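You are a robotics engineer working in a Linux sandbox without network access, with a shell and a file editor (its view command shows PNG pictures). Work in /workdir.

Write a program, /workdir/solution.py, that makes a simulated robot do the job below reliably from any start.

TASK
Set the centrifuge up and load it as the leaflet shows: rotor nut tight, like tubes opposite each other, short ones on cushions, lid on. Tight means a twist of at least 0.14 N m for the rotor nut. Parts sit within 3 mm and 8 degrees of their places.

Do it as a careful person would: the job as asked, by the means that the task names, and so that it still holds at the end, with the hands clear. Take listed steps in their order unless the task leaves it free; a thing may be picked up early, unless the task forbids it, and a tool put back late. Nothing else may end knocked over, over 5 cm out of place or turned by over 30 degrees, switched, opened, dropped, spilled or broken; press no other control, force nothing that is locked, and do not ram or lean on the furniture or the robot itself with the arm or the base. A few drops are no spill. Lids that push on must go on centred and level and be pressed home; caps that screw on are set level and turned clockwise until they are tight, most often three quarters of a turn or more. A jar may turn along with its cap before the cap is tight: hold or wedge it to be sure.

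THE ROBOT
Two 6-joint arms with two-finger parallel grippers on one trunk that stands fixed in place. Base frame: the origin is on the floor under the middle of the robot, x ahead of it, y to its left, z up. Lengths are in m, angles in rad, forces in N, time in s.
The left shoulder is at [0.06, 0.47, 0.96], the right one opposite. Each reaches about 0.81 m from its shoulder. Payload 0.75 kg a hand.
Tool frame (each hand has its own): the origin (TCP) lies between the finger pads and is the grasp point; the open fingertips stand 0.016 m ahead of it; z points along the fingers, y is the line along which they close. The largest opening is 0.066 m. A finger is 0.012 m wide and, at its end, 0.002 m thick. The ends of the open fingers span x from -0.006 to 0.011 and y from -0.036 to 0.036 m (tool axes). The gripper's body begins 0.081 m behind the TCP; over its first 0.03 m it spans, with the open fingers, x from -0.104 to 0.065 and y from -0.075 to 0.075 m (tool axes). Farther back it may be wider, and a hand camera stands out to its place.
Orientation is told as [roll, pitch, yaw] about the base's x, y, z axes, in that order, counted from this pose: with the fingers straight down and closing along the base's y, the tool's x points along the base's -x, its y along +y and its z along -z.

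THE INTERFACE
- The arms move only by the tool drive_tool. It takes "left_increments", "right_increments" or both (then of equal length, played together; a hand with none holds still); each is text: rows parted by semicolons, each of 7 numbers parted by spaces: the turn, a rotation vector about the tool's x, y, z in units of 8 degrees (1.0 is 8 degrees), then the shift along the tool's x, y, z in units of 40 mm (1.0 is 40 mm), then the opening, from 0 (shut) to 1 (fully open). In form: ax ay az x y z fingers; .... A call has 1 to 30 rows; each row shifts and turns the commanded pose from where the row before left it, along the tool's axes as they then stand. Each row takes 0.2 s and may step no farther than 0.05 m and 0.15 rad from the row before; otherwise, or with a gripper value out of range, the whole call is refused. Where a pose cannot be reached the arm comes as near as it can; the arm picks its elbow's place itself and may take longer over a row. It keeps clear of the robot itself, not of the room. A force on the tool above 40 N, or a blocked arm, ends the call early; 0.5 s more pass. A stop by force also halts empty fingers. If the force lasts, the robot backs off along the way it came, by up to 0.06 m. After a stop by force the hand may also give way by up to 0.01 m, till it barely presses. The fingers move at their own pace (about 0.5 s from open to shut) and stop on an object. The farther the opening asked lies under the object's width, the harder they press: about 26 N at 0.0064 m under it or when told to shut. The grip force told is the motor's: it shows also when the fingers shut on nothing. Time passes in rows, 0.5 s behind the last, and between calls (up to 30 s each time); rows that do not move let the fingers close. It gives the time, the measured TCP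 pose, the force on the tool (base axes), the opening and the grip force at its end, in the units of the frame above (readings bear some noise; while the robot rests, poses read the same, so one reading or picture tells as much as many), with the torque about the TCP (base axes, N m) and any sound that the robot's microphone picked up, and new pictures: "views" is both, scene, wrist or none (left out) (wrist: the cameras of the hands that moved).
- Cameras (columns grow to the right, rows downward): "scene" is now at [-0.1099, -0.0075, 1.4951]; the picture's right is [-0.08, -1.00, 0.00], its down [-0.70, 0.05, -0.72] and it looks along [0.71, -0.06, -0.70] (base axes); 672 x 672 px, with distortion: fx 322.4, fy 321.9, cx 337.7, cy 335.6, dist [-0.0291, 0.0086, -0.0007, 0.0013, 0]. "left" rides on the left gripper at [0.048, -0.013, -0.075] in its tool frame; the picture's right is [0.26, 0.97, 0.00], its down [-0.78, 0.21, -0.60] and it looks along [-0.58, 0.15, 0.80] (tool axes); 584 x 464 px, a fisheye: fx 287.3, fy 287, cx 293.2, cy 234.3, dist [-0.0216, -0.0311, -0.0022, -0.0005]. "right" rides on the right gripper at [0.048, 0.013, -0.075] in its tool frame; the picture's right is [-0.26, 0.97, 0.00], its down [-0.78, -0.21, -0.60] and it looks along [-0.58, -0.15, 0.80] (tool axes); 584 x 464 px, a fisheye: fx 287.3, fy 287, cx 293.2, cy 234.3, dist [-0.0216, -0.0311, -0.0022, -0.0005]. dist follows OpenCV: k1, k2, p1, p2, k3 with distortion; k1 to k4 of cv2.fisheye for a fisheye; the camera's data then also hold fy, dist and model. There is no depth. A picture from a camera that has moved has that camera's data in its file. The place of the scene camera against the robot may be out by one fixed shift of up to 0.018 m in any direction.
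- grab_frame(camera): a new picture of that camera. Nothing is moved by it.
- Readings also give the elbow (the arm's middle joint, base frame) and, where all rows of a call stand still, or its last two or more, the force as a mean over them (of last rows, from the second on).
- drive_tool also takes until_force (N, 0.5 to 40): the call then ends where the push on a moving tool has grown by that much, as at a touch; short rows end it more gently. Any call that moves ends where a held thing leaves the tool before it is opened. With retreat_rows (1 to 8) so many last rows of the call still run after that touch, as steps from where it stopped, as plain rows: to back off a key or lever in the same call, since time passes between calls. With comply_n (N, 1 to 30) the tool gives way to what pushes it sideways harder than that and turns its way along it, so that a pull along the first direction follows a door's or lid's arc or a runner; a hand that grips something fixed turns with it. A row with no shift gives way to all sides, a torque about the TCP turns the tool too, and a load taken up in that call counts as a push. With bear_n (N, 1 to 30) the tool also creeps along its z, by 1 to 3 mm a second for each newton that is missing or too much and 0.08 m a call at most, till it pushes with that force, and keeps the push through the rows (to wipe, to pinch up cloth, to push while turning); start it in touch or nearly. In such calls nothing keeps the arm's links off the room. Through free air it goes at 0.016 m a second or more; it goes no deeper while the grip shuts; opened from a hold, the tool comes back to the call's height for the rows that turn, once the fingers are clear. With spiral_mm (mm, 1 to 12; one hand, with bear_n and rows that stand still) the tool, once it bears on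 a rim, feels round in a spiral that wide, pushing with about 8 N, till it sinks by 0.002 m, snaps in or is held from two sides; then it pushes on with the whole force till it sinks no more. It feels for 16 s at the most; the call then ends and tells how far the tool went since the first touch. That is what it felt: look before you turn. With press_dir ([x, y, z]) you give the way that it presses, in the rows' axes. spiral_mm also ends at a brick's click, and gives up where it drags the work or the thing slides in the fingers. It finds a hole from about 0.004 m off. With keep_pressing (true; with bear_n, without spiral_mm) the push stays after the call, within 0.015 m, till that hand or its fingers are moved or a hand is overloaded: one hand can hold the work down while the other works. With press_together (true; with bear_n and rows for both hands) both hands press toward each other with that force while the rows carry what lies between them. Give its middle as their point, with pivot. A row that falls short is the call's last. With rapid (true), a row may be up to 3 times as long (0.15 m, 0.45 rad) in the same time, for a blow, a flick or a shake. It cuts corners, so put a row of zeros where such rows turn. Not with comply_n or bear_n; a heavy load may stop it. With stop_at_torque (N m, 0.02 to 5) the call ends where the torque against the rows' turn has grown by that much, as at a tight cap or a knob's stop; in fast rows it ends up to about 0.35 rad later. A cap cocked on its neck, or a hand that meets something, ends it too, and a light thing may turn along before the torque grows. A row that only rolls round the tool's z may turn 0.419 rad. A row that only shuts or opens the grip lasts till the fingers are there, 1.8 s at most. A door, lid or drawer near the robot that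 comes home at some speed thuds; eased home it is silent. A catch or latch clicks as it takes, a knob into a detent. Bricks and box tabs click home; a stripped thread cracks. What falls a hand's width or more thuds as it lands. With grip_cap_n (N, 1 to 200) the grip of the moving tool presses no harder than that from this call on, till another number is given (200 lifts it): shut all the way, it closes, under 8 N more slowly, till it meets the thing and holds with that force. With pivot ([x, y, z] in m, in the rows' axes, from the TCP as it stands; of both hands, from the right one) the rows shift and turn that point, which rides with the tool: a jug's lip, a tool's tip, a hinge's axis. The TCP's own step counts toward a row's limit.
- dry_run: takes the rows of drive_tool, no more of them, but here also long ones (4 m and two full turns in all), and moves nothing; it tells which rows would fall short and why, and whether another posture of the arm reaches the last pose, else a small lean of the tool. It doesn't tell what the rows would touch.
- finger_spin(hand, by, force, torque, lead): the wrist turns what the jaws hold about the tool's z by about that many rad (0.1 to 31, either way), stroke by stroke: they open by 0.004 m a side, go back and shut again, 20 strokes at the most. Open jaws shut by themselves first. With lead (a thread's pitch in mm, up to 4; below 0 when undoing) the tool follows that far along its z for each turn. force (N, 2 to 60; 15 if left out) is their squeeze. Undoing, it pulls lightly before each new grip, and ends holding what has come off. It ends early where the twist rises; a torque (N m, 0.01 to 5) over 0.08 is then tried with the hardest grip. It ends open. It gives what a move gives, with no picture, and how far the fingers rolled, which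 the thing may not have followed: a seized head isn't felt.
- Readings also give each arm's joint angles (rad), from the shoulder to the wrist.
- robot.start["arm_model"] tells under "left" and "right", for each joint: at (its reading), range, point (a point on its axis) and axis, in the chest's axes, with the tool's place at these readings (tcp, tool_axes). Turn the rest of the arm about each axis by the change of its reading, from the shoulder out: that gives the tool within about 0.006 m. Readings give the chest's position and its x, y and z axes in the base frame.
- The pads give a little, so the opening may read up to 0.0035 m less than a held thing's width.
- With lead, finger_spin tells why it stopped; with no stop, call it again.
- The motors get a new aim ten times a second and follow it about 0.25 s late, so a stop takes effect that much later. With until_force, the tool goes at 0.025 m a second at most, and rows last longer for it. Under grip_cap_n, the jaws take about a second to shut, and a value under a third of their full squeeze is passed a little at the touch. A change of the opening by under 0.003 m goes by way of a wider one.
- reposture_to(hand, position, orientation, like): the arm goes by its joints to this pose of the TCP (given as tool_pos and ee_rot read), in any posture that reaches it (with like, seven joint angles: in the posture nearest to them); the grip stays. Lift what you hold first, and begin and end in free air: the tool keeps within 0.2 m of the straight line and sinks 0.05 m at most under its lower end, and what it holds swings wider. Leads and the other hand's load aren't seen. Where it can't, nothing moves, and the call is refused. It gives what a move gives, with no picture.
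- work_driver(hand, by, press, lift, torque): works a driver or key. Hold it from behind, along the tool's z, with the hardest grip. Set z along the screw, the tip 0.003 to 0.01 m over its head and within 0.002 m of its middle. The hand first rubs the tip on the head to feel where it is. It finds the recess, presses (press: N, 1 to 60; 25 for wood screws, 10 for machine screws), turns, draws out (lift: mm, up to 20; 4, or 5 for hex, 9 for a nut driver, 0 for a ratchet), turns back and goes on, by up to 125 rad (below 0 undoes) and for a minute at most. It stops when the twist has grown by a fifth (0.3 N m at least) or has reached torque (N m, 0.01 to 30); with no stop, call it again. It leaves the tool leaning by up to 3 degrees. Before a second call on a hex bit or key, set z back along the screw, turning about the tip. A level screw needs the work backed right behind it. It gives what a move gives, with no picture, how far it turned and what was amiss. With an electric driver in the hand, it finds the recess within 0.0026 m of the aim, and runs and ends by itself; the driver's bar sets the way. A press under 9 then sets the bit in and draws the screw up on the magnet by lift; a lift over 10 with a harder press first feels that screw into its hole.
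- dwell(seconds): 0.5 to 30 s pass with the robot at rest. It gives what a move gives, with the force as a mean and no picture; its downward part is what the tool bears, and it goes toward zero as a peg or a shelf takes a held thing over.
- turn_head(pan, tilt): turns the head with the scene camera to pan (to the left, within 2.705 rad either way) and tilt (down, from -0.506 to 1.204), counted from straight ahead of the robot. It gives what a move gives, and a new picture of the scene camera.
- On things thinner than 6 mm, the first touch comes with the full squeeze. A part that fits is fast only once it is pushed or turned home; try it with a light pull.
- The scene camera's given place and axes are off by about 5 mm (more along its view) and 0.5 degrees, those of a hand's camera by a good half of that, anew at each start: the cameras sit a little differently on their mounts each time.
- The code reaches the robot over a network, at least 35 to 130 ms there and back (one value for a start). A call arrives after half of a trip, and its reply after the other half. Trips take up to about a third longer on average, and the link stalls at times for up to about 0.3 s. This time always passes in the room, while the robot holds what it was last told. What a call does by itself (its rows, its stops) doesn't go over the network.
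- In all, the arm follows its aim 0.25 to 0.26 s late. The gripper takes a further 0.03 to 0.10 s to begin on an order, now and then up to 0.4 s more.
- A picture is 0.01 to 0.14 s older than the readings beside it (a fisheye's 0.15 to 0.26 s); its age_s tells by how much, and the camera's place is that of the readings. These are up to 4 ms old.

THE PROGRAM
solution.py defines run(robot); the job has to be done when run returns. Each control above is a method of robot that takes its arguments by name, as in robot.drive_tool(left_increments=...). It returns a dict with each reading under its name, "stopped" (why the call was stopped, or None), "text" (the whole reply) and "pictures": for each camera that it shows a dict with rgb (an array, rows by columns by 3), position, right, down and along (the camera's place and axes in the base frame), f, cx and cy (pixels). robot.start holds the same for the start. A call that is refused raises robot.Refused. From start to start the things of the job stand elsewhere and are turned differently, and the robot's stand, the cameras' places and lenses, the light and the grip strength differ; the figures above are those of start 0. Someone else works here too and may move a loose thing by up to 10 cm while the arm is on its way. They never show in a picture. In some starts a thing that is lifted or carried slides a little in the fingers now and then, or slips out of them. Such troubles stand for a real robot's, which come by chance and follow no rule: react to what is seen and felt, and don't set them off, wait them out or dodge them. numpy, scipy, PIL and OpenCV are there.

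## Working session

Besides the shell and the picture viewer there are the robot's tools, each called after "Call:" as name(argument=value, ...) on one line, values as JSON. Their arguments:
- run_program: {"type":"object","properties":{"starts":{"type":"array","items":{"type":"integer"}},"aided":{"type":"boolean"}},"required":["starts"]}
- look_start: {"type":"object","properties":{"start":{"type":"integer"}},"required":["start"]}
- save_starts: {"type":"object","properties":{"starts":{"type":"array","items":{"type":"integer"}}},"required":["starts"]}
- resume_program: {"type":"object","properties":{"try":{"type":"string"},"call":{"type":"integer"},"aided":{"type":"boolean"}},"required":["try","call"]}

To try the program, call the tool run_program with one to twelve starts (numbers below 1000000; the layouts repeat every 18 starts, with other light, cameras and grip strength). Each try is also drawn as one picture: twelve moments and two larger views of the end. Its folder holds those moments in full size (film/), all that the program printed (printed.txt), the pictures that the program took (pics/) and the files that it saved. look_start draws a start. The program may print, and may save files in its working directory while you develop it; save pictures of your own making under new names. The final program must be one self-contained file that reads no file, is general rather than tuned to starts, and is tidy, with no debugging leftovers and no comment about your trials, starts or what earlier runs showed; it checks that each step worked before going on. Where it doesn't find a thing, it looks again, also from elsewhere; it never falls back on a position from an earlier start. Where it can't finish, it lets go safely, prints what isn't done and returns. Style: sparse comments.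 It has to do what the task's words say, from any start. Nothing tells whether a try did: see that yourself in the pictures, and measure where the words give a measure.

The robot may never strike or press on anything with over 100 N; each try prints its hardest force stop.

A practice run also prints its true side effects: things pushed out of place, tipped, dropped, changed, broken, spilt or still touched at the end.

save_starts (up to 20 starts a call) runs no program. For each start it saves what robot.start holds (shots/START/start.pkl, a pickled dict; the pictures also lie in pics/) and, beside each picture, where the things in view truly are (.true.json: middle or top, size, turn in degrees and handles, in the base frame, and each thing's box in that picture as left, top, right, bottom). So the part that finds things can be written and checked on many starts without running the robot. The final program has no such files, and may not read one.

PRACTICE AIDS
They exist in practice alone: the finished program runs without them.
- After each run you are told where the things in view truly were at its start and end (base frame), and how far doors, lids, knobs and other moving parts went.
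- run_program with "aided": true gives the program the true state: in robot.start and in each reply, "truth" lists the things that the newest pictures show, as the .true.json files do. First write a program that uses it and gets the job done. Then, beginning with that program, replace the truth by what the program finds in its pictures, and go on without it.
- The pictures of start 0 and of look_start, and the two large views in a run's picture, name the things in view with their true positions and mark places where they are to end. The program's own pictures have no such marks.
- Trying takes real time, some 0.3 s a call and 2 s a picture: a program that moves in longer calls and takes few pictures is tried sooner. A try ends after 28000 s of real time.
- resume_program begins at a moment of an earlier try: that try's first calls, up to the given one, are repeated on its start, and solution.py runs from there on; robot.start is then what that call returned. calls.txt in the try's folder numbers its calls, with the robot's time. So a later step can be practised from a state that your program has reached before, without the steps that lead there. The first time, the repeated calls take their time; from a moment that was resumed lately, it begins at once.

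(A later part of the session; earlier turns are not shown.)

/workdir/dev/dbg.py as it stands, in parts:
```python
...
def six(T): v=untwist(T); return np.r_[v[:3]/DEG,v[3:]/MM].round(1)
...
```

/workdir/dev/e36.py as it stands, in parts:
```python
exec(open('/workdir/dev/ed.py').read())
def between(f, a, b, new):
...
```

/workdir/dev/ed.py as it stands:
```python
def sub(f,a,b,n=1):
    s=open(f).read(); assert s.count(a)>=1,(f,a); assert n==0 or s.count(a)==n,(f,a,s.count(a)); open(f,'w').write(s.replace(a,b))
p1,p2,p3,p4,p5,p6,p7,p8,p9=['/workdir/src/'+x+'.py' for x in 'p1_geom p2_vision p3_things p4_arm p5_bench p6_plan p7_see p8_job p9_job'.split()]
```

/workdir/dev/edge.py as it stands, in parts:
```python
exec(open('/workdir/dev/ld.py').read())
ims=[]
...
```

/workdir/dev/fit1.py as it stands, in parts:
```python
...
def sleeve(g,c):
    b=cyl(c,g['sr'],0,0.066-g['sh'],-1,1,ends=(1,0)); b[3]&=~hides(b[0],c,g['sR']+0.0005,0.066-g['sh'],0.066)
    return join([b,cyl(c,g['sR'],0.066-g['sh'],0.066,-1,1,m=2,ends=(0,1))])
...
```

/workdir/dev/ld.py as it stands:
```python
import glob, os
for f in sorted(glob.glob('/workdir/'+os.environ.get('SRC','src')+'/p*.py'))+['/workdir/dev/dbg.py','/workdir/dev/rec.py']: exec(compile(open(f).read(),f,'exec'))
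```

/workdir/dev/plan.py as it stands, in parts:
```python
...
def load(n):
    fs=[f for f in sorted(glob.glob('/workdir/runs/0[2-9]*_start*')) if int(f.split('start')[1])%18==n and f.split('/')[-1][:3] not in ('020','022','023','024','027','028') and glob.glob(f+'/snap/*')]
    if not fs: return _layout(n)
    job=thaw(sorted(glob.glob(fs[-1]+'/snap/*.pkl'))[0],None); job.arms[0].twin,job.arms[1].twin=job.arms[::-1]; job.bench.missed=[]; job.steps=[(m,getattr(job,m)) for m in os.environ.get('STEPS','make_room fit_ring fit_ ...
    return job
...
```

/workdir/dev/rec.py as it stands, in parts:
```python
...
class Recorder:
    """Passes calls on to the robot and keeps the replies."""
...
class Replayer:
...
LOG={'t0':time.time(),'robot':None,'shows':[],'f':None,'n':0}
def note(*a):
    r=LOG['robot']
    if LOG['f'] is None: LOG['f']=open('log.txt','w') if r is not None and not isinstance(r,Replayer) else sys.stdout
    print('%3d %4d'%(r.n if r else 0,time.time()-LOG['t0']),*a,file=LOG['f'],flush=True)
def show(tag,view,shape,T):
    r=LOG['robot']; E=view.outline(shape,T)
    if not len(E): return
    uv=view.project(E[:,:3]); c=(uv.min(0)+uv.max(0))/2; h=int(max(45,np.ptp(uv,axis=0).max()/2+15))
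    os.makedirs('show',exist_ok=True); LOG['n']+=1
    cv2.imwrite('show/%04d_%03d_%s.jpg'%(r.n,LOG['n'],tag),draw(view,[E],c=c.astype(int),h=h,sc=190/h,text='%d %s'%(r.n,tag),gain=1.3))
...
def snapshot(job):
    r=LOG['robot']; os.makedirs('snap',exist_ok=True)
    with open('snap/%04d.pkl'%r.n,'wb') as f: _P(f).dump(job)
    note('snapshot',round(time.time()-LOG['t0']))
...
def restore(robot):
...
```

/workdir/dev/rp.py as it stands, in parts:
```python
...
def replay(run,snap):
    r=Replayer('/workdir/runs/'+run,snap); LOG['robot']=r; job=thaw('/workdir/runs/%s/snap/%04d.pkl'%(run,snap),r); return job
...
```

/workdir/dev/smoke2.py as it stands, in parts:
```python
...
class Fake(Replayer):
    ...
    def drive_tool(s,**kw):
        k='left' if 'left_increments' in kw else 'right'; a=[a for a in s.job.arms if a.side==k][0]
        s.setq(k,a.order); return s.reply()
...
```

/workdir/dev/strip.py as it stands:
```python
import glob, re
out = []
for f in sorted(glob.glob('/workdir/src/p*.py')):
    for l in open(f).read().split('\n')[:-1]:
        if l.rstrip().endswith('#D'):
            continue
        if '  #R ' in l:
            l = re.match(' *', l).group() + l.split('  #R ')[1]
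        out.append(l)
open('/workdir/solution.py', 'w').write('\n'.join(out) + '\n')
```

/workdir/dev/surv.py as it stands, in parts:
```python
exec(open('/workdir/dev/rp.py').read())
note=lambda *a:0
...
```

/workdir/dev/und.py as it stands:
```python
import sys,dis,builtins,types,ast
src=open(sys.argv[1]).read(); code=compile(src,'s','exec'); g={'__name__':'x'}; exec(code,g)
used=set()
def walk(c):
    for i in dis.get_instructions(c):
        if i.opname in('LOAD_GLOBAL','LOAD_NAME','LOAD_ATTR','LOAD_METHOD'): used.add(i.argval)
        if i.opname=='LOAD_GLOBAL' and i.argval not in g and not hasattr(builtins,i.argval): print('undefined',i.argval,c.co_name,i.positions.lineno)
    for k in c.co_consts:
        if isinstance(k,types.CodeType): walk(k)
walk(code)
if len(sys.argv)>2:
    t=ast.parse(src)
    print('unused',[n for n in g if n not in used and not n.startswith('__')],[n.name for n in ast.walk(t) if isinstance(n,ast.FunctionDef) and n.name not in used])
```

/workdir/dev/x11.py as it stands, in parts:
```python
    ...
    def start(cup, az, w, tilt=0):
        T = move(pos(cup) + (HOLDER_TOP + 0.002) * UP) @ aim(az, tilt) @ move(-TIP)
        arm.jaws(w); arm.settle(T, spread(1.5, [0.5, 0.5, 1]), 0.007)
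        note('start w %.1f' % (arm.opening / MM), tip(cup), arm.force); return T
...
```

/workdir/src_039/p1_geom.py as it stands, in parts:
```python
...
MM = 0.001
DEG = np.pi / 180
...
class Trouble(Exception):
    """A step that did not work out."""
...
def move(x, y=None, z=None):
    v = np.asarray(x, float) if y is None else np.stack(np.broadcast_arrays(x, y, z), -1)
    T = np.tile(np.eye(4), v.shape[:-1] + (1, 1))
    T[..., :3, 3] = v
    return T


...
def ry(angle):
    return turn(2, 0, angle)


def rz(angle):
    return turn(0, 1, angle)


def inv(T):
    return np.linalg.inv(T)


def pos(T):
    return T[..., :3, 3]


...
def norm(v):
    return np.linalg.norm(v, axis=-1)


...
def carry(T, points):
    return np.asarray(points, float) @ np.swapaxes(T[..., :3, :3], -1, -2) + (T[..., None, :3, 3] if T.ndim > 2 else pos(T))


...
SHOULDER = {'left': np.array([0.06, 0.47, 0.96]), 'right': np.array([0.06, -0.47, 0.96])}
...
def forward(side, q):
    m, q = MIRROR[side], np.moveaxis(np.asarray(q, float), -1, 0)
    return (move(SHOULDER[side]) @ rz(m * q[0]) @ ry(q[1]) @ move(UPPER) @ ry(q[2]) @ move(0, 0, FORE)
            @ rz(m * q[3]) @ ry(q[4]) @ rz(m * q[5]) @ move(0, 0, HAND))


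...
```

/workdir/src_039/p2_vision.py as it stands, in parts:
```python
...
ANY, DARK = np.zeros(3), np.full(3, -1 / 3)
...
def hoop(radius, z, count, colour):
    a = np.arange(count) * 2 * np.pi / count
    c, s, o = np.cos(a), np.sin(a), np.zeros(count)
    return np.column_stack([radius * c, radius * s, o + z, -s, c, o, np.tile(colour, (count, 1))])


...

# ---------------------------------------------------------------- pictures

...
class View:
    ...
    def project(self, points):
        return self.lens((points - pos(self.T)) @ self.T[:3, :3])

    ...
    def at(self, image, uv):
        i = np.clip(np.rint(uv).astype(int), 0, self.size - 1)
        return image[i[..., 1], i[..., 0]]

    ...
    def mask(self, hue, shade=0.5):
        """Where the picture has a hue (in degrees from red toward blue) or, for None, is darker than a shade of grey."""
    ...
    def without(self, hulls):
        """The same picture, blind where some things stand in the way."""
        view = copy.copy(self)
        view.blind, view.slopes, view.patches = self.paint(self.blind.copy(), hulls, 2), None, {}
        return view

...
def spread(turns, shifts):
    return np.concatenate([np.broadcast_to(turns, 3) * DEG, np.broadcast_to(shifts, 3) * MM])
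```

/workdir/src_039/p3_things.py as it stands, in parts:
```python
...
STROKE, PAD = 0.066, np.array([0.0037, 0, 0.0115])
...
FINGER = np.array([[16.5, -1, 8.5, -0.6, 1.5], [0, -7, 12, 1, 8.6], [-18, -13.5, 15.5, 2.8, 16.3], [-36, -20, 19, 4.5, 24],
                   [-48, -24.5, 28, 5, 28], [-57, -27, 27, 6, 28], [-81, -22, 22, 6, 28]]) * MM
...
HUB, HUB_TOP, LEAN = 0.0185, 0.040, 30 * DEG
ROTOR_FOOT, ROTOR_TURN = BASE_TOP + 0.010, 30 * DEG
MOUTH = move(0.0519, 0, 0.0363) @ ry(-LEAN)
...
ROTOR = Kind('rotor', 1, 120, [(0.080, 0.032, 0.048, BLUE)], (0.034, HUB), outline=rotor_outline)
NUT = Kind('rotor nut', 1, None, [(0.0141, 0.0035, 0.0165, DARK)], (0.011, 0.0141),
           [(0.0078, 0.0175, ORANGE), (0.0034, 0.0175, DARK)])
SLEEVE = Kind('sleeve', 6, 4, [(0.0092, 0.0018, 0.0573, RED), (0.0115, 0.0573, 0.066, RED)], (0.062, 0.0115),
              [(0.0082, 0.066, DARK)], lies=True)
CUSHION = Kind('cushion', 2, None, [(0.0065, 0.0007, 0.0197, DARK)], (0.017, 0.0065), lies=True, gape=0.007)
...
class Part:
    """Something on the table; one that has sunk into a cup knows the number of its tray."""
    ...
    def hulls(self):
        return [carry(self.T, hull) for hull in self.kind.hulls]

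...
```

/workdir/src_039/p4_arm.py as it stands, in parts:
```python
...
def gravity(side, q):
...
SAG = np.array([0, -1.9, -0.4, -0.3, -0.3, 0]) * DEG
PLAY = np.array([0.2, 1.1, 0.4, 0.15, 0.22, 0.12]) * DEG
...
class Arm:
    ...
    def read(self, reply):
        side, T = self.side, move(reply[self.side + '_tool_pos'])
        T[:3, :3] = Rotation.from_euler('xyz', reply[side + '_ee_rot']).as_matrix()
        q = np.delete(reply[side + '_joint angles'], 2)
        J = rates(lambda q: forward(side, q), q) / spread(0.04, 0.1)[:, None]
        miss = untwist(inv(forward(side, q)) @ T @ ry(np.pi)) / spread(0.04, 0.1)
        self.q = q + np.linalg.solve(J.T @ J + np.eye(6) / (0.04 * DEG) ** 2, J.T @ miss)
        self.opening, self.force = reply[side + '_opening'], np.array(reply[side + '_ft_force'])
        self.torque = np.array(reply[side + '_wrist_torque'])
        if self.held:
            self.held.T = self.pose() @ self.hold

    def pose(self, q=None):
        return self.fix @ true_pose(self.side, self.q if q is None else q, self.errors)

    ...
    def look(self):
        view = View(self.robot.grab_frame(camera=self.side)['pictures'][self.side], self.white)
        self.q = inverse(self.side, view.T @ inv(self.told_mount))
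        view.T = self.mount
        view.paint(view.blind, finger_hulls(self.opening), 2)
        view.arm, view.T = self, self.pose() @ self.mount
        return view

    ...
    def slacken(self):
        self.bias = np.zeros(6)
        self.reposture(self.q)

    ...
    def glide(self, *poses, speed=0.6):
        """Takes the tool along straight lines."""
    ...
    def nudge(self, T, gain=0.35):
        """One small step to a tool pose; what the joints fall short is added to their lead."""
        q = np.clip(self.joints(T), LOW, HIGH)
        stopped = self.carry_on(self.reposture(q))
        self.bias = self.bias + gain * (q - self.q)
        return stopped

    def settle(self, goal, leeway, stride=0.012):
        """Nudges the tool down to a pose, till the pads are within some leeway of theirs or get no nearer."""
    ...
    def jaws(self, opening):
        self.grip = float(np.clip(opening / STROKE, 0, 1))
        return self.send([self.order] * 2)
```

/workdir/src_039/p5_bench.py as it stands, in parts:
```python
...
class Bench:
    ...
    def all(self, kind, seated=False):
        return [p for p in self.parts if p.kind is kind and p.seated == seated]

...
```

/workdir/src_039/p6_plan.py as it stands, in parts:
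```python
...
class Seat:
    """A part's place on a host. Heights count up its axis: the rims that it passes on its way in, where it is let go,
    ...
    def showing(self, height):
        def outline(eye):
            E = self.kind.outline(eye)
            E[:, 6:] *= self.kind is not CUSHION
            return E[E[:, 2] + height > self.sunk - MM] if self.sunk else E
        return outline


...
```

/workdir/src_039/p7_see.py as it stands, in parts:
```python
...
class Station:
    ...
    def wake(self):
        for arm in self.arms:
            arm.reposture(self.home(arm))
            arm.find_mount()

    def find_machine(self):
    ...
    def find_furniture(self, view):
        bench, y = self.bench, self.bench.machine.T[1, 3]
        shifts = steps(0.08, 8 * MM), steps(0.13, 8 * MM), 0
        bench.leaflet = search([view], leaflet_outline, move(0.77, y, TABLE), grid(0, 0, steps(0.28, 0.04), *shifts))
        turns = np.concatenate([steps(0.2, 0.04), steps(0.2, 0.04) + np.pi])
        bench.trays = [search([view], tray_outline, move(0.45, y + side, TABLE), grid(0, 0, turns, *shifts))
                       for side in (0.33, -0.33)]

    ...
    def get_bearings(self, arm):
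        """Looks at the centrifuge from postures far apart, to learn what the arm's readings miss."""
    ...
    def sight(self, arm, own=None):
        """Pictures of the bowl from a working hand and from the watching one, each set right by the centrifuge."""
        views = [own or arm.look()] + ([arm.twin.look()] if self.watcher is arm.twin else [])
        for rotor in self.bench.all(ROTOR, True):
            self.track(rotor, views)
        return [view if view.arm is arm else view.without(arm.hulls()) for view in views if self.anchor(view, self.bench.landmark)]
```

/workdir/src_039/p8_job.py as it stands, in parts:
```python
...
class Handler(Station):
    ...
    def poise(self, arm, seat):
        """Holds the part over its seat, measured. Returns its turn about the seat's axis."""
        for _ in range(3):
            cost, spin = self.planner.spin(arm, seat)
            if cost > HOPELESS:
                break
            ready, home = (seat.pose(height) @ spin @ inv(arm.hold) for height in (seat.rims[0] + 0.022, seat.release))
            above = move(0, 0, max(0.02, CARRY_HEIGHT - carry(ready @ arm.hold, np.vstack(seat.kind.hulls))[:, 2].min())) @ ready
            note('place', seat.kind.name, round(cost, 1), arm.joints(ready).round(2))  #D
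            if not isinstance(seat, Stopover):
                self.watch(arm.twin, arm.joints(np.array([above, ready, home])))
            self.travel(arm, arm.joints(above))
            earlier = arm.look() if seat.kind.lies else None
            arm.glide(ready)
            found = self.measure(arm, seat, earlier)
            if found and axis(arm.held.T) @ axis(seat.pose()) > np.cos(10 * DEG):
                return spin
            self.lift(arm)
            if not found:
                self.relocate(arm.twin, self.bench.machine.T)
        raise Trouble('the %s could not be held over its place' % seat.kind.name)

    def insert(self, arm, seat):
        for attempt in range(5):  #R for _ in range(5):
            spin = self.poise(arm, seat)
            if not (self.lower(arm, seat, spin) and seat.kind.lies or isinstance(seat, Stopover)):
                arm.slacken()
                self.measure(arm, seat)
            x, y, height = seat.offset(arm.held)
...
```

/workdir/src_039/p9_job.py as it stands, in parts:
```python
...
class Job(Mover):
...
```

```bash
cd /workdir && cat > /tmp/e.py <<'EOF'
exec(open('/workdir/dev/ed.py').read())
sub(p8, '''        if not isinstance(seat, Stopover):
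            self.inspect(arm, seat, part, fell)
            part.seated, seat.part = True, part

    def inspect(self, arm, seat, part, fell=False):
        """Makes sure that a part has stayed in its seat, or has fallen into it."""
        views, shape, kind = self.sight(arm), seat.showing(0), seat.kind
        part.T = seat.pose()
        if not views and (kind is CUSHION or not fell):
            return
        if kind is CUSHION:
            collar = views[0].project(carry(seat.host.T, hoop(0.0098, SLEEVE.length, 36, ANY)[:, :3]))
            note('  collar %.2f' % views[0].at(views[0].mask(None), collar).mean())  #D
            show('after', views[0], collar_outline, seat.host.T)  #D
            if views[0].at(views[0].mask(None), collar).mean() > 0.2:
                part.T = seat.pose(seat.enough)
                raise Trouble('the cushion has not gone down its sleeve')
            return
''', '''        if isinstance(seat, Stopover):
            return
        if seat.kind is CUSHION:
            self.send_down(arm, seat, part)
        else:
            self.inspect(arm, seat, part, fell)
        part.seated, seat.part = True, part

    def choked(self, arm, sleeve):
        """Whether something dark stands out of a sleeve's mouth."""
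        for view in self.sight(arm)[:1]:
            collar = view.project(carry(sleeve.T, hoop(0.0098, SLEEVE.length, 36, ANY)[:, :3]))
            note('  collar %.2f' % view.at(view.mask(None), collar).mean())  #D
            show('after', view, collar_outline, sleeve.T)  #D
            return view.at(view.mask(None), collar).mean() > 0.2
        return False

    def poke(self, arm, sleeve):
        """Pushes the shut fingertips into a sleeve's mouth, and draws back."""
        back, opening = arm.pose(), arm.opening

        def tips_at(height):
            return move(carry(sleeve.T, [0, 0, SLEEVE.length + height]) - carry(back, [PAD[0], 0, FINGER[0, 0]])) @ back

        arm.jaws(0)
        arm.glide(tips_at(0.025))
        arm.settle(tips_at(0.018), spread(3, 1))
        for height in np.arange(0.014, -0.003, -0.004):
            stopped = arm.nudge(tips_at(height))
            note('  poke', round(height / MM), (carry(inv(sleeve.T) @ arm.pose(), [PAD[0], 0, FINGER[0, 0]]) / MM - [0, 0, 66]).round(1), arm.force)  #D
            if stopped or norm(pos(arm.pose()) - pos(tips_at(height))) > 8 * MM:
                break
        arm.slacken()
        arm.glide(tips_at(0.025), back)
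        arm.jaws(opening)

    def send_down(self, arm, seat, cushion):
        """Makes sure that a cushion has dropped down its sleeve, and frees one that is wedged in the mouth."""
        for pokes in itertools.count():
            if not self.choked(arm, seat.host):
                cushion.T = seat.pose()
                return
            if pokes == 3:
                cushion.T = seat.pose(seat.enough)
                raise Trouble('the cushion has not gone down its sleeve')
            self.poke(arm, seat.host)

    def inspect(self, arm, seat, part, fell=False):
        """Makes sure that a part has stayed in its seat, or has fallen into it."""
        views, shape, kind = self.sight(arm), seat.showing(0), seat.kind
        part.T = seat.pose()
        if not views and not fell:
            return
''')
EOF
python3 /tmp/e.py
cat > dev/rebuild.py <<'EOF'
# rebuilds the job's state for 039_start223 from its saved pictures
exec(open('/workdir/dev/ld.py').read())
import json, tempfile; os.chdir(tempfile.mkdtemp())
D='/workdir/runs/039_start223/pics/'
def pic(f):
    p=json.load(open(f[:-4]+'.json')); p['rgb']=cv2.imread(f)[...,::-1].copy(); return p
files=sorted(glob.glob(D+'*.png'))
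base=Replayer('/workdir/runs/038_start115',0)
class Fake(Replayer):
    def __init__(s):
        s.n=0; s.Refused=KeyError; s.truth=None; s.queue=files[3:]; s.last={k:v for k,v in base.start.items() if k!='pictures'}
        s.start=base.start; s.q={k:np.delete(s.last[k+'_joint angles'],2) for k in SHOULDER}; s.open={k:None for k in SHOULDER}
    def reply(s):
        r=dict(s.last,stopped=None,text='')
        for a in s.job.arms:
            k=a.side; q=s.q[k]; T=forward(k,q)@ry(np.pi)
            r.update({k+'_tool_pos':pos(T),k+'_ee_rot':Rotation.from_matrix(T[:3,:3]).as_euler('xyz'),k+'_joint angles':np.insert(q,2,0),k+'_opening':a.grip*STROKE})
        return r
    def setq(s,k,c):
        a=[a for a in s.job.arms if a.side==k][0]; s.q[k]=c-SAG*gravity(k,c)-a.taut*PLAY
    def drive_tool(s,**kw):
        k='left' if 'left_increments' in kw else 'right'; a=[a for a in s.job.arms if a.side==k][0]
        s.setq(k,a.order); return s.reply()
    def reposture_to(s,hand,like,**kw): s.setq(hand,np.delete(like,2)); return s.reply()
    def grab_frame(s,camera):
        f=next(f for f in s.queue if camera in f); s.queue=[x for x in s.queue if x!=f]; s.n=int(os.path.basename(f)[:3]); return {'pictures':{camera:pic(f)}}
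    def turn_head(s,**k): return s.grab_frame('scene')
r=Fake(); LOG['robot']=r; job=r.job=Job(r); b=job.bench
# told mounts of this start, from its first pictures and the pose they share with the other run of this layout
for a in job.arms:
    V=View(pic(D+'000_%s.png'%a.side)); print(a.side, six(inv(View(base.start['pictures'][a.side]).T)@V.T))
job.wake(); scene=job.find_machine(); job.find_furniture(scene); told=b.machine.T
for a in job.arms: job.get_bearings(a)
print(six(b.machine.T)); job.origin=pos(b.machine.T); job.scene_fix=b.machine.T@inv(told); b.leaflet=job.scene_fix@b.leaflet; b.trays=list(job.scene_fix@np.array(b.trays))
b.machine.T=move(-0.015,0.001,0)@b.machine.T
rotor=job.rotor=Part(ROTOR,b.machine.T@move(0,0,ROTOR_FOOT)@rz(ROTOR_TURN)); rotor.seated=True; b.parts.append(rotor)
nut=Part(NUT,rotor.T@move(0,0,HUB_TOP)); nut.seated=True; b.parts.append(nut)
for hole in rz(np.arange(6)*60*DEG)@MOUTH@move(0,0,-0.058):
    p=Part(SLEEVE,rotor.T@hole); p.seated=True; b.parts.append(p); job.sleeves.append(p)
L,R=job.arms; L.opening=0.021; L.grip=0.021/STROKE; job.watcher=R
r.queue=[f for f in files if int(os.path.basename(f)[:3])>=608]
job.sight(L)
job.sleeves.sort(key=lambda s:norm(carry(s.T,[0,0,0.066])-pos(L.pose())))
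print([ (carry(s.T,[0,0,0.066])*1e3).round() for s in job.sleeves], six(L.pose()))
for s in job.sleeves[:3]:
    r.queue=[f for f in files if int(os.path.basename(f)[:3])>=608]; print(job.choked(L,s))
r.n=557; snapshot(job); os.system('mkdir -p /workdir/dev/s223; cp snap/0557.pkl /workdir/dev/s223/; cp show/* /workdir/dev/s223/')
EOF
timeout 400 python3 dev/rebuild.py 2>&1 | cut -c1-200 | tail -60
```

```text
left [ -0.2  -0.    0.1 -52.4 -34.6 -51.4]
right [ -0.1   0.2   0.1 -34.8  39.1  51.5]
  7    1 bearing left 1.0 277 [-0.7 -0.7  1.1  3.1 -0.4  6.1]
 10    2 bearing left 0.99 270 [ 0.2 -1.4 -0.2 -0.7 -2.  -1.9]
 15    2 bearing left 0.98 266 [ 0.3  0.2  0.3  0.8  0.7 -0.5]
 18    2 bearing left 1.0 298 [ 0.4 -0.1  0.3  3.1  4.3 -0.6]
 22    2 bearing left 0.96 319 [ 0.5  0.2 -0.3  0.3  2.3  1.4]
 25    2 bearing left 1.0 273 [-0.2 -0.1  0.2  0.4 -0.7 -1.1]
 29    3 bearing right 0.98 269 [ 0.4 -1.7 -0.6 -4.5  2.2  6.6]
 33    3 bearing right 0.98 290 [-0.2  0.1 -0.1 -2.   1.7  0.5]
 39    4 bearing right 0.99 283 [ 0.1 -0.2 -0.1 -0.2  2.9  1.5]
 42    4 bearing right 0.98 340 [ 0.  -0.   0.  -0.5  2.9  0.9]
 46    4 bearing right 0.98 313 [ 0.1  0.   0.2 -0.6  0.8  0.9]
 49    4 bearing right 0.98 282 [ 0.1 -0.1  0.1 -0.8 -0.8 -0.6]
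[  0.    0.   -2.1 441.3  12.7 740. ]
609    5   anchor casi left 0.95 151 [ 0.3  0.6  0.4 -1.1  0.8  0.2]
609    5   anchor casi right 1.0 114 [ 0.2 -0.3 -0.1  1.1  0.5 -0.5]
609    5   track 0.74 [74, 80] [-0.1 -0.5  3.4  0.   0.1  0.7] 30.0
609    5   anchor land left 0.87 190 [-0.2 -0.2 -0.2  0.6 -0.6 -0.4]
609    5   anchor land right 0.89 152 [-0.1 -0.  -0.   0.3 -0.6  0.1]
[array([385., -11., 835.]), array([427., -34., 835.]), array([384.,  37., 835.]), array([468.,  -9., 835.]), array([425.,  62., 835.]), array([467.,  39., 835.])] [ -38.9 -158.8   36.8  403.    -4.1  
609    5   anchor casi left 0.97 151 [ 0.2  0.1  0.2 -0.5  0.6  0.4]
609    5   anchor casi right 1.0 113 [ 0.1  0.   0.  -0.3  0.7 -0.1]
609    5   track 0.74 [72, 83] [-0.1 -0.5 -0.   0.   0.1  0.8] 33.4
609    5   anchor land left 0.87 190 [-0.2 -0.2 -0.2  0.6 -0.6 -0.3]
609    5   anchor land right 0.86 150 [-0.1  0.  -0.1 -0.  -0.8  0.1]
609    5   collar 0.19
False
609    5   anchor casi left 0.98 151 [ 0.3  0.3  0.3 -1.2  0.9  0.5]
609    5   anchor casi right 1.0 113 [ 0.1 -0.   0.1  0.   0.7 -0.1]
609    5   track 0.77 [73, 83] [-0.1 -0.5  0.1 -0.   0.1  0.8] 33.4
609    5   anchor land left 0.83 188 [-0.2 -0.4 -0.3  1.4 -0.6 -0.5]
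609    5   anchor land right 0.86 153 [-0.1 -0.1  0.   0.5 -0.8  0. ]
609    5   collar 0.00
False
609    5   anchor casi left 0.98 151 [ 0.2  0.4  0.3 -1.5  0.7  0.6]
609    5   anchor casi right 1.0 113 [ 0.1  0.1 -0.  -0.5  0.7 -0. ]
609    5   track 0.75 [73, 84] [-0.1 -0.6 -0.   0.   0.1  0.7] 33.5
609    5   anchor land left 0.85 189 [-0.3 -0.4 -0.3  1.5 -0.7 -0.6]
609    5   anchor land right 0.86 151 [-0.1  0.  -0.1  0.2 -0.7 -0. ]
609    5   collar 0.00
False
557    5 snapshot 6
```

```bash
cd /workdir && sed -n 705,730p runs/038_start117/log.txt | cut -c1-160; ls runs/038_start117/show | grep -E "^076[0-9]"; ls dev/s223; python3 - <<'EOF'
import cv2, glob, numpy as np
fs=[f for f in sorted(glob.glob('/workdir/runs/038_start117/show/*after*')) if 700<int(f.split('/')[-1][:4])<860]+sorted(glob.glob('/workdir/dev/s223/*after*'))[:1]
ims=[cv2.resize(cv2.imread(f),(380,380)) for f in fs]; print(fs)
cv2.imwrite('/workdir/v/a.png',np.hstack(ims))
EOF
```

```text
749 2893    lower [0.  0.2] [-0.3  0.6 84.7] [-6.3  7.4  0.2] 0
750 2895    lower [-0.1  0.2] [-0.1 -0.  78.9] [-6.2  7.7  0.2] 0
751 2898    lower [-0.3 -0.3] [ 0.4 -0.9 73.4] [-3.6  4.7 -0.3] 0
752 2901    lower [-0.   0.2] [ 0.5  0.8 66.8] [-2.8  5.6  1.4] 0
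753 2904    lower [0.2 0.2] [ 0.2  0.5 62.2] [-6.3  9.1  0.6] 0
754 2911    lower [-0.  -0.2] [ 0.8 -0.1 57.7] [-6.   8.8  1.5] 0
755 2917    lower [0.3 0.2] [ 2.   0.7 55.3] [-6.6 10.7  2. ] 0
758 2947 TEXT left stopped in row 4 (left hand): the held thing left the tool; the commanded pose is now the measured one ['stops so far: 1', 'stopped in row 4 
762 2952   anchor casi left 0.92 76 [ 0.  -0.   0.1  0.   0.7  0.6]
762 2952   anchor casi right 0.98 81 [ 0.1  0.  -0.  -0.5  0.4  0.1]
762 2952   track 0.95 [53, 55] [-0.2 -0.2  0.2 -0.1 -0.   0.4] 33.0
762 2952   anchor land left 0.79 121 [ 0.1  0.1 -0.1  0.2  0.4 -0.3]
762 2952   anchor land right 0.97 101 [-0.1  0.1 -0.2 -0.1 -0.3 -0.1]
762 2952   collar 0.17
762 2952 snapshot 2953
764 2955 options cushion [0.43 0.06 0.74] [(np.float64(4.4), 'l', 'cushion', [0.386, -0.058, 0.78])]
766 2965 far cushion left 1.00 0.94 36 [  0.1  -0.5  -0.  433.5  55.6 744. ] [ 0.2 -5.6 -0. ]
766 2965   grip 4.6 [ -15.7 -119.2    9.1   18.4    0.    20. ] [ 1.07  0.81  1.77 -1.89  0.74  2.55]
768 2969   near 1.00 36 [ 2.3  0.  -0.1] [ -0.2  -1.   -0.  435.8  55.6 743.9]
768 2969    settle [ -0.2   0.5   0.3 -22.1   2.1 -17.9] [-1.8  3.   2.8]
769 2970    settle [ -0.3   0.3   0.1 -13.1   2.   -8.2] [-2.1  3.6  2.2]
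770 2971    settle [ 0.   0.1  0.1 -2.3 -0.2 -2.5] [-1.   3.3  2.8]
771 2972    settle [ 0.   0.1 -0.2 -0.3  0.5  0.6] [-1.9  3.4  2.3]
772 2974   shut 12.0 [ 0.   0.1  0.2  0.8 -0.3 -0.8]
773 2978 place cushion 2.4 [ 1.13  0.87  0.91 -0.35  0.82  0.27]
775 2983 LETTING GO cushion [  5.5  -0.1  -1.  442.7  37.9 882. ]
0762_144_anchor.jpg
0762_145_anchor.jpg
0762_146_after.jpg
0766_147_far.jpg
0768_148_near.jpg
0557.pkl
0609_001_anchor.jpg
0609_002_anchor.jpg
0609_003_anchor.jpg
0609_004_anchor.jpg
0609_005_after.jpg
0609_006_anchor.jpg
0609_007_anchor.jpg
0609_008_after.jpg
0609_009_anchor.jpg
0609_010_anchor.jpg
0609_011_after.jpg
['/workdir/runs/038_start117/show/0732_134_after.jpg', '/workdir/runs/038_start117/show/0732_135_after.jpg', '/workdir/runs/038_start117/show/0762_146_after.jpg', '/workdir/runs/038_start117/show/0811_159_after.jpg', '/workdir/runs/038_start117/show/0843_171_after.jpg', '/workdir/runs/038_start117/show/0843_172_after.jpg', '/workdir/dev/s223/0609_005_after.jpg']
```

View /workdir/v/a.png

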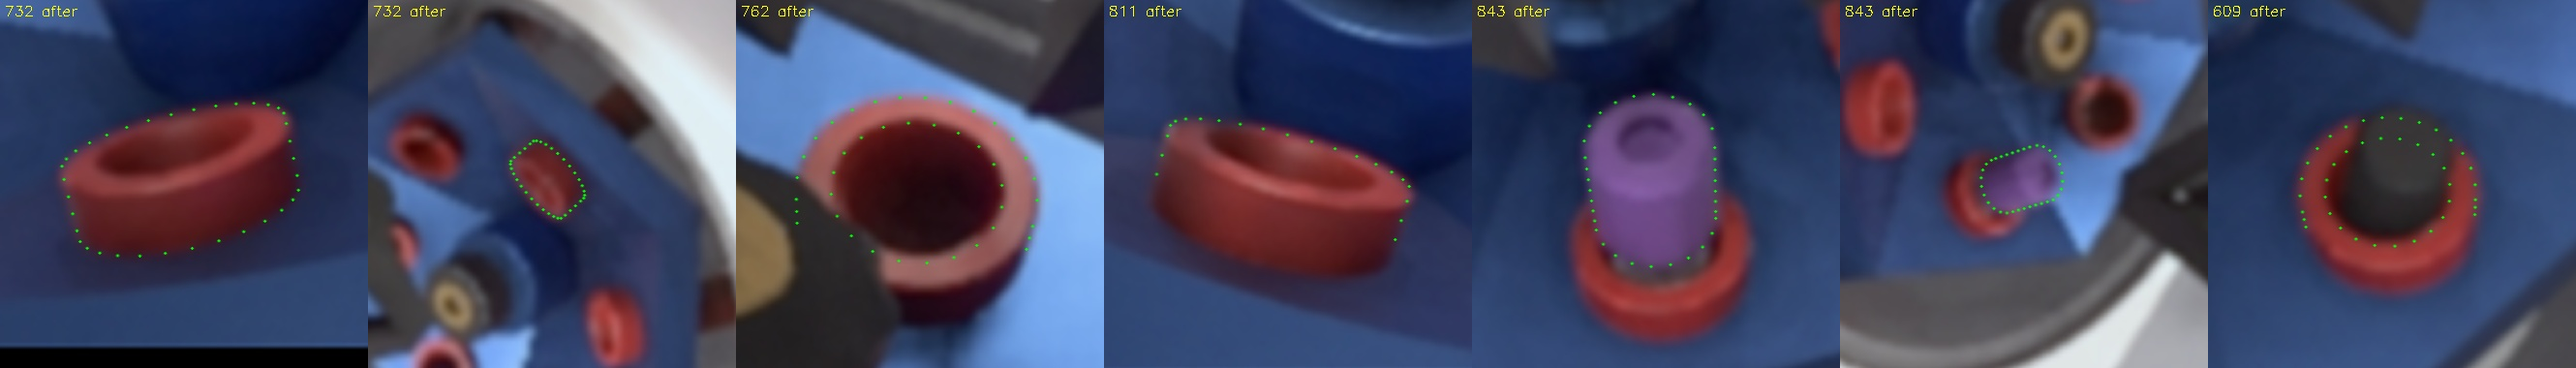

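```bash
cd /workdir && cat > /tmp/e.py <<'EOF'
exec(open('/workdir/dev/ed.py').read())
sub(p8, '''        for view in self.sight(arm)[:1]:
            collar =''', '''        for view in self.sight(arm)[:1]:
            view = view.without([hull for nut in self.bench.all(NUT, True) for hull in nut.hulls()])
            collar =''')
sub(p8, "collar).mean() > 0.2\n", "collar).mean() > 0.1\n")
EOF
python3 /tmp/e.py; grep -n "def without" -A10 src/p2_vision.py; grep -n "def paint" -A12 src/p2_vision.py; grep -n "^NUT" -A2 src/p3_things.py
cat > /tmp/t.py <<'EOF'
exec(open('/workdir/dev/rp.py').read())
import re
note0=note; out=[]
def note(*a):
    if 'collar' in str(a[0]): out.append(a[0].split()[1])
for run in sorted(glob.glob('/workdir/runs/03[68]_start*/log.txt')):
    name=run.split('/')[-2]
    if sys.argv[1:] and name not in sys.argv[1:]: continue
    for l in open(run):
        m=re.match(r'\s*(\d+)\s+\d+\s+collar (\S+)',l)
        if not m: continue
        n=int(m[1]); snaps=[int(f[:-4]) for f in os.listdir(os.path.dirname(run)+'/snap')]
        if n not in snaps: continue
        job=replay(name,n); job.arms[0].twin,job.arms[1].twin=job.arms[::-1]; r=job.robot; b=job.bench
        k=n-1 if job.watcher else n
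        side=list(r.log[k][2]['pictures'])[0]; arm=[a for a in job.arms if a.side==side][0]; r.n=k-1
        s=min(job.sleeves,key=lambda s:min(norm(pos(s.T)-pos(c.T)) for c in b.all(CUSHION,True)[-1:] )) 
        cs=[s for s in job.sleeves if min(norm(pos(s.T)-pos(c.T)) for c in b.all(CUSHION,True))<0.005]
        s=min(cs,key=lambda s:norm(carry(s.T,[0,0,0.1])-pos(arm.pose())))
        out.clear(); c=job.choked(arm,s); print(name,n,m[2],out,c,flush=True)
EOF
timeout 300 python3 /tmp/t.py 2>&1 | tail -45
cat > dev/poketest.py <<'EOF'

def run(robot):
    robot = Recorder(robot); job = restore(robot); L = job.arms[0]
    sleeve = job.sleeves[0]; seat = Seat(CUSHION, sleeve, move(0, 0, 0.002), (0.064,), 0.055, 0.059, 0.064)
    try:
        job.send_down(L, seat, Part(CUSHION, seat.pose())); note('DOWN')
        L.look(); job.arms[1].look()
        note('again, on the empty mouth'); job.poke(L, sleeve); note(job.choked(L, sleeve))
    except Exception:
        note('STOPPED', __import__('traceback').format_exc())
    print(open('log.txt').read())
EOF
echo /workdir/dev/s223/0557.pkl > dev/resume.txt; ./mk.sh dev/poketest.py
```

```text
180:    def without(self, hulls):
181-        """The same picture, blind where some things stand in the way."""
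182-        view = copy.copy(self)
183-        view.blind, view.slopes, view.patches = self.paint(self.blind.copy(), hulls, 2), None, {}
184-        return view
185-
186-    def snap(self, uv, normal, colour, span):
187-        """The offset along each normal to the nearest strong edge of the right kind, and whether there is one."""
188-        s = np.arange(-span - 2.5, span + 2.51, 0.5)
189-        where = (uv[:, None] + s[:, None] * normal[:, None]).astype(np.float32)
190-        rgb = cv2.remap(self.rgb, where, None, cv2.INTER_CUBIC, borderMode=cv2.BORDER_REPLICATE)
138:    def paint(self, image, hulls, grow=0):
139-        for points in hulls:
140-            hull = cv2.convexHull(np.rint(self.project(points) * 8).astype(np.int32))
141-            cv2.fillConvexPoly(image, hull, 1, shift=3)
142-            if grow:
143-                cv2.polylines(image, [hull], True, 1, 2 * grow + 1, shift=3)
144-        return image
145-
146-    def mask(self, hue, shade=0.5):
147-        """Where the picture has a hue (in degrees from red toward blue) or, for None, is darker than a shade of grey."""
148-        log = np.log(self.rgb + 14)
149-        strength, angle = cv2.cartToPolar(log[..., 0] - log[..., 1], log[..., 2] - log[..., 1])
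150-        if hue is None:
212:NUT = Kind('rotor nut', 1, None, [(0.0141, 0.0035, 0.0165, DARK)], (0.011, 0.0141),
213-           [(0.0078, 0.0175, ORANGE), (0.0034, 0.0175, DARK)])
214-SLEEVE = Kind('sleeve', 6, 4, [(0.0092, 0.0018, 0.0573, RED), (0.0115, 0.0573, 0.066, RED)], (0.062, 0.0115),
036_start107 713 0.00 ['0.00'] False
036_start107 802 0.00 ['0.00'] False
036_start207 714 0.00 ['0.00'] False
036_start207 740 0.00 ['0.00'] False
036_start208 573 0.00 ['0.00'] False
036_start208 599 0.00 ['0.00'] False
036_start74 593 0.00 ['0.00'] False
036_start74 619 0.00 ['0.00'] False
036_start77 530 0.00 ['0.00'] False
036_start77 557 0.00 ['0.00'] False
036_start79 617 0.00 ['0.00'] False
036_start79 649 0.00 ['0.00'] False
036_start83 1123 0.00 ['0.00'] False
036_start83 1154 0.00 ['0.00'] False
036_start85 665 0.00 ['0.00'] False
036_start85 721 0.00 ['0.00'] False
038_start114 550 0.00 ['0.00'] False
038_start114 577 0.00 ['0.00'] False
038_start115 545 0.00 ['0.00'] False
038_start115 572 0.00 ['0.00'] False
038_start117 762 0.17 ['0.00'] False
038_start117 811 0.00 ['0.00'] False
038_start119 650 0.00 ['0.00'] False
038_start119 686 0.00 ['0.00'] False
038_start121 744 0.00 ['0.00'] False
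038_start124 654 0.00 ['0.00'] False
038_start124 698 0.00 ['0.00'] False
038_start72 518 0.00 ['0.00'] False
038_start72 546 0.00 ['0.00'] False
038_start73 726 0.00 ['0.00'] False
038_start73 777 0.00 ['0.00'] False
038_start75 610 0.00 ['0.00'] False
038_start75 662 0.00 ['0.00'] False
038_start82 559 0.00 ['0.00'] False
038_start82 590 0.00 ['0.00'] False
038_start84 553 0.00 ['0.00'] False
038_start84 606 0.00 ['0.00'] False
038_start87 733 0.00 ['0.00'] False
038_start87 762 0.00 ['0.00'] False
```

Call:
resume_program(try="runs/039_start223", call=557, aided=false)

```text
start 223: the program ran to its end; ended at 843 s after 36 calls; force stops 0; side effects: none; picture: runs/040_start223/film.png
truly, at the start (base frame, m): centrifuge middle [0.418, 0.011, 0.794], turned -92.0 degrees; damper ring middle [0.258, 0.35, 0.745], turned 110.0 degrees; rotor middle [0.44, 0.335, 0.767], turned -90.0 degrees; tube sleeve middle [0.338, 0.477, 0.773], turned -174.0 degrees; yellow-capped tube middle [0.563, -0.205, 0.785], turned -90.0 degrees; tube sleeve middle [0.672, 0.315, 0.773], turned 0.0 degrees; purple-capped tube middle [0.563, -0.325, 0.785], turned -90.0 degrees; tube sleeve middle [0.616, 0.045, 0.773], turned -65.0 degrees; tube cushion middle [0.633, 0.296, 0.75], turned -47.0 degrees; short green-capped tube middle [0.657, -0.074, 0.771], turned -44.0 degrees; tube sleeve middle [0.604, 0.416, 0.773], turned 31.0 degrees; yellow-capped tube middle [0.563, -0.285, 0.785], turned -90.0 degrees; tube sleeve middle [0.417, 0.215, 0.777], turned -115.0 degrees; purple-capped tube middle [0.563, -0.245, 0.785], turned -90.0 degrees; tube sleeve middle [0.563, 0.205, 0.777], turned -90.0 degrees; tube cushion middle [0.647, 0.378, 0.75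], turned 141.0 degrees
truly, at the end (base frame, m): centrifuge middle [0.403, 0.012, 0.794], turned -92.0 degrees; rotor middle [0.428, 0.011, 0.815], turned 151.0 degrees; tube sleeve middle [0.427, 0.075, 0.806], turned 32.0 degrees; yellow-capped tube middle [0.563, -0.205, 0.785], turned -90.0 degrees; tube sleeve middle [0.374, -0.022, 0.806], turned 7.0 degrees; purple-capped tube middle [0.563, -0.325, 0.785], turned -90.0 degrees; tube sleeve middle [0.372, 0.042, 0.806], turned -49.0 degrees; short green-capped tube middle [0.657, -0.074, 0.771], turned -44.0 degrees; tube sleeve middle [0.429, -0.053, 0.806], turned 74.0 degrees; yellow-capped tube middle [0.563, -0.285, 0.785], turned -90.0 degrees; tube sleeve middle [0.484, -0.02, 0.806], turned -118.0 degrees; purple-capped tube middle [0.563, -0.245, 0.785], turned -90.0 degrees; tube sleeve middle [0.483, 0.044, 0.806], turned -173.0 degrees; short green-capped tube middle [0.667, -0.285, 0.771], turned -65.0 degrees; centrifuge lid middle [0.415, -0.265, 0.774], turned -90.0 degrees; rotor nut middle [0.428, 0.011, 0.841], turned 175.0 degrees
561    6   anchor casi left 0.99 149 [ 0.2  0.3  0.2 -0.8  0.3  1.1]
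561    6   anchor casi right 1.0 113 [ 0.1  0.   0.1 -0.3  0.8  0. ]
561    6   track 0.79 [73, 86] [-0.1 -0.4  0.  -0.   0.2  0.8] 33.5
561    6   anchor land left 0.84 190 [-0.1 -0.3 -0.3  1.3 -0.1 -0.5]
561    6   anchor land right 0.88 153 [-0.1  0.  -0.  -0.1 -0.7  0.2]
561    6   collar 0.19
563    9    settle [-0.2 -0.   0.1 -0.2  0.2 -8.2] [ 1.5 -2.2  1.8]
564    9    settle [-0.1 -0.2  0.  -0.4 -0.7 -0.4] [ 1.2 -1.9  0.8]
565   11   poke 14 [ 0.5  0.2 13.6] [ 1.  -0.8  1.4]
566   13   poke 10 [-0.4  0.2 10.1] [ 0.5 -1.3  2.5]
567   14   poke 6 [0.5 0.6 6.4] [ 1.8 -1.8  2.2]
568   16   poke 2 [-0.9 -0.6 -0.4] [-2.3  3.5  1. ]
569   21   poke -2 [-1.3 -0.6 -3.9] [ 6.4 -6.6 -0.5]
574   34   anchor casi left 0.97 151 [ 0.   0.4  0.3 -1.7  0.   0.6]
574   34   anchor casi right 1.0 115 [ 0.1 -0.   0.1  0.2  0.5 -0.2]
574   34   track 0.74 [68, 85] [-0.1 -0.5 -0.1  0.   0.1  0.8] 33.5
574   34   anchor land left 0.86 183 [-0.2 -0.2 -0.   0.9 -0.7 -0.4]
574   35   anchor land right 0.89 152 [-0.2  0.3 -0.1 -1.4 -1.   0.2]
574   35   collar 0.00
574   35 DOWN
576   38 again, on the empty mouth
578   41    settle [  0.2  -0.3  -0.1  -1.1  -1.  -10.4] [ 0.6 -0.8  0.7]
579   43    settle [ 0.1 -0.2  0.2 -0.4 -1.1 -1.7] [ 2.5 -1.5  1.5]
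580   44    settle [-0.1  0.4 -0.1  1.2  1.   1.8] [-3.8  3.7  1.3]
581   45    settle [ 0.1 -0.3  0.4 -2.  -1.7 -3.4] [ 0.7 -1.  -1.2]
582   46    settle [-0.   0.  -0.1 -0.2  1.   2. ] [ 7.  -7.6 -1.1]
583   47    settle [-0.   0.2 -0.   0.7  0.2  1.3] [-0.9  1.7 -2.5]
584   48   poke 14 [-0.2  0.  15.3] [ 3.8 -2.7 -0.2]
585   49   poke 10 [ 0.6  0.4 11.7] [ 4.3 -4.   0.1]
586   50   poke 6 [ 1.  -0.1  4.8] [ 1.5 -0.8  1.2]
587   51   poke 2 [0.6 0.3 3. ] [ 1.  -0.5  1.8]
588   52   poke -2 [-0.7 -0.  -1.3] [ 3.1 -1.2  1.6]
593   62   anchor casi left 0.97 151 [ 0.1  0.1 -0.  -0.2  0.5  0.3]
593   62   anchor casi right 1.0 113 [ 0.2 -0.3  0.1  1.4  1.1 -0.1]
593   62   track 0.79 [65, 84] [-0.1 -0.6 -0.1  0.   0.   0.8] 33.4
593   62   anchor land left 0.86 182 [-0.1 -0.1 -0.2  0.4 -0.3 -0.3]
593   62   anchor land right 0.84 150 [-0.1  0.2 -0.1 -0.8 -0.6  0.2]
593   62   collar 0.00
593   62 False
```

```bash
cd /workdir && python3 dev/strip.py && python3 -m py_compile solution.py && python3 dev/und.py solution.py; python3 dev/unused.py solution.py | tail -3; cp -r src src_041; cp solution.py dev/final_041.py; diff dev/final_039.py solution.py; python3 - <<'EOF'
import cv2, numpy as np, glob
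fs=sorted(glob.glob('/workdir/runs/040_start223/pics/*_*t.png')); print([f[-13:] for f in fs])
ims=[]
for f in fs[-8:-2]:
    im=cv2.imread(f); im=(255*(im/255.)**(1/1.3)).astype(np.uint8)[::-1,::-1].copy(); cv2.putText(im,f[-13:],(4,16),0,0.55,(0,255,255),1); ims.append(im)
cv2.imwrite('v/a.png',np.vstack([np.hstack(ims[0::2]),np.hstack(ims[1::2])]))
EOF
```

```text
unused local tray_outline 569 {'eye'}
unused local catches 1131 {'part'}
longest lines [(142, 1042), (142, 1548), (144, 2393), (145, 1273), (145, 2027), (147, 1296), (147, 2153), (152, 1058)] lines 2428
1934c1934,1938
<         if not isinstance(seat, Stopover):
---
>         if isinstance(seat, Stopover):
>             return
>         if seat.kind is CUSHION:
>             self.send_down(arm, seat, part)
>         else:
1936c1940,1977
<             part.seated, seat.part = True, part
---
>         part.seated, seat.part = True, part
> 
>     def choked(self, arm, sleeve):
>         """Whether something dark stands out of a sleeve's mouth."""
>         for view in self.sight(arm)[:1]:
>             view = view.without([hull for nut in self.bench.all(NUT, True) for hull in nut.hulls()])
>             collar = view.project(carry(sleeve.T, hoop(0.0098, SLEEVE.length, 36, ANY)[:, :3]))
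>             return view.at(view.mask(None), collar).mean() > 0.1
>         return False
> 
>     def poke(self, arm, sleeve):
>         """Pushes the shut fingertips into a sleeve's mouth, and draws back."""
>         back, opening = arm.pose(), arm.opening
> 
>         def tips_at(height):
>             return move(carry(sleeve.T, [0, 0, SLEEVE.length + height]) - carry(back, [PAD[0], 0, FINGER[0, 0]])) @ back
> 
>         arm.jaws(0)
>         arm.glide(tips_at(0.025))
>         arm.settle(tips_at(0.018), spread(3, 1))
>         for height in np.arange(0.014, -0.003, -0.004):
>             stopped = arm.nudge(tips_at(height))
>             if stopped or norm(pos(arm.pose()) - pos(tips_at(height))) > 8 * MM:
>                 break
>         arm.slacken()
>         arm.glide(tips_at(0.025), back)
>         arm.jaws(opening)
> 
>     def send_down(self, arm, seat, cushion):
>         """Makes sure that a cushion has dropped down its sleeve, and frees one that is wedged in the mouth."""
>         for pokes in itertools.count():
>             if not self.choked(arm, seat.host):
>                 cushion.T = seat.pose()
>                 return
>             if pokes == 3:
>                 cushion.T = seat.pose(seat.enough)
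>                 raise Trouble('the cushion has not gone down its sleeve')
>             self.poke(arm, seat.host)
1942,1948c1983
<         if not views and (kind is CUSHION or not fell):
<             return
<         if kind is CUSHION:
<             collar = views[0].project(carry(seat.host.T, hoop(0.0098, SLEEVE.length, 36, ANY)[:, :3]))
<             if views[0].at(views[0].mask(None), collar).mean() > 0.2:
<                 part.T = seat.pose(seat.enough)
<                 raise Trouble('the cushion has not gone down its sleeve')
---
>         if not views and not fell:
['/612_left.png', '613_right.png', '/625_left.png', '626_right.png', '/627_left.png', '628_right.png', '/645_left.png', '646_right.png']
```

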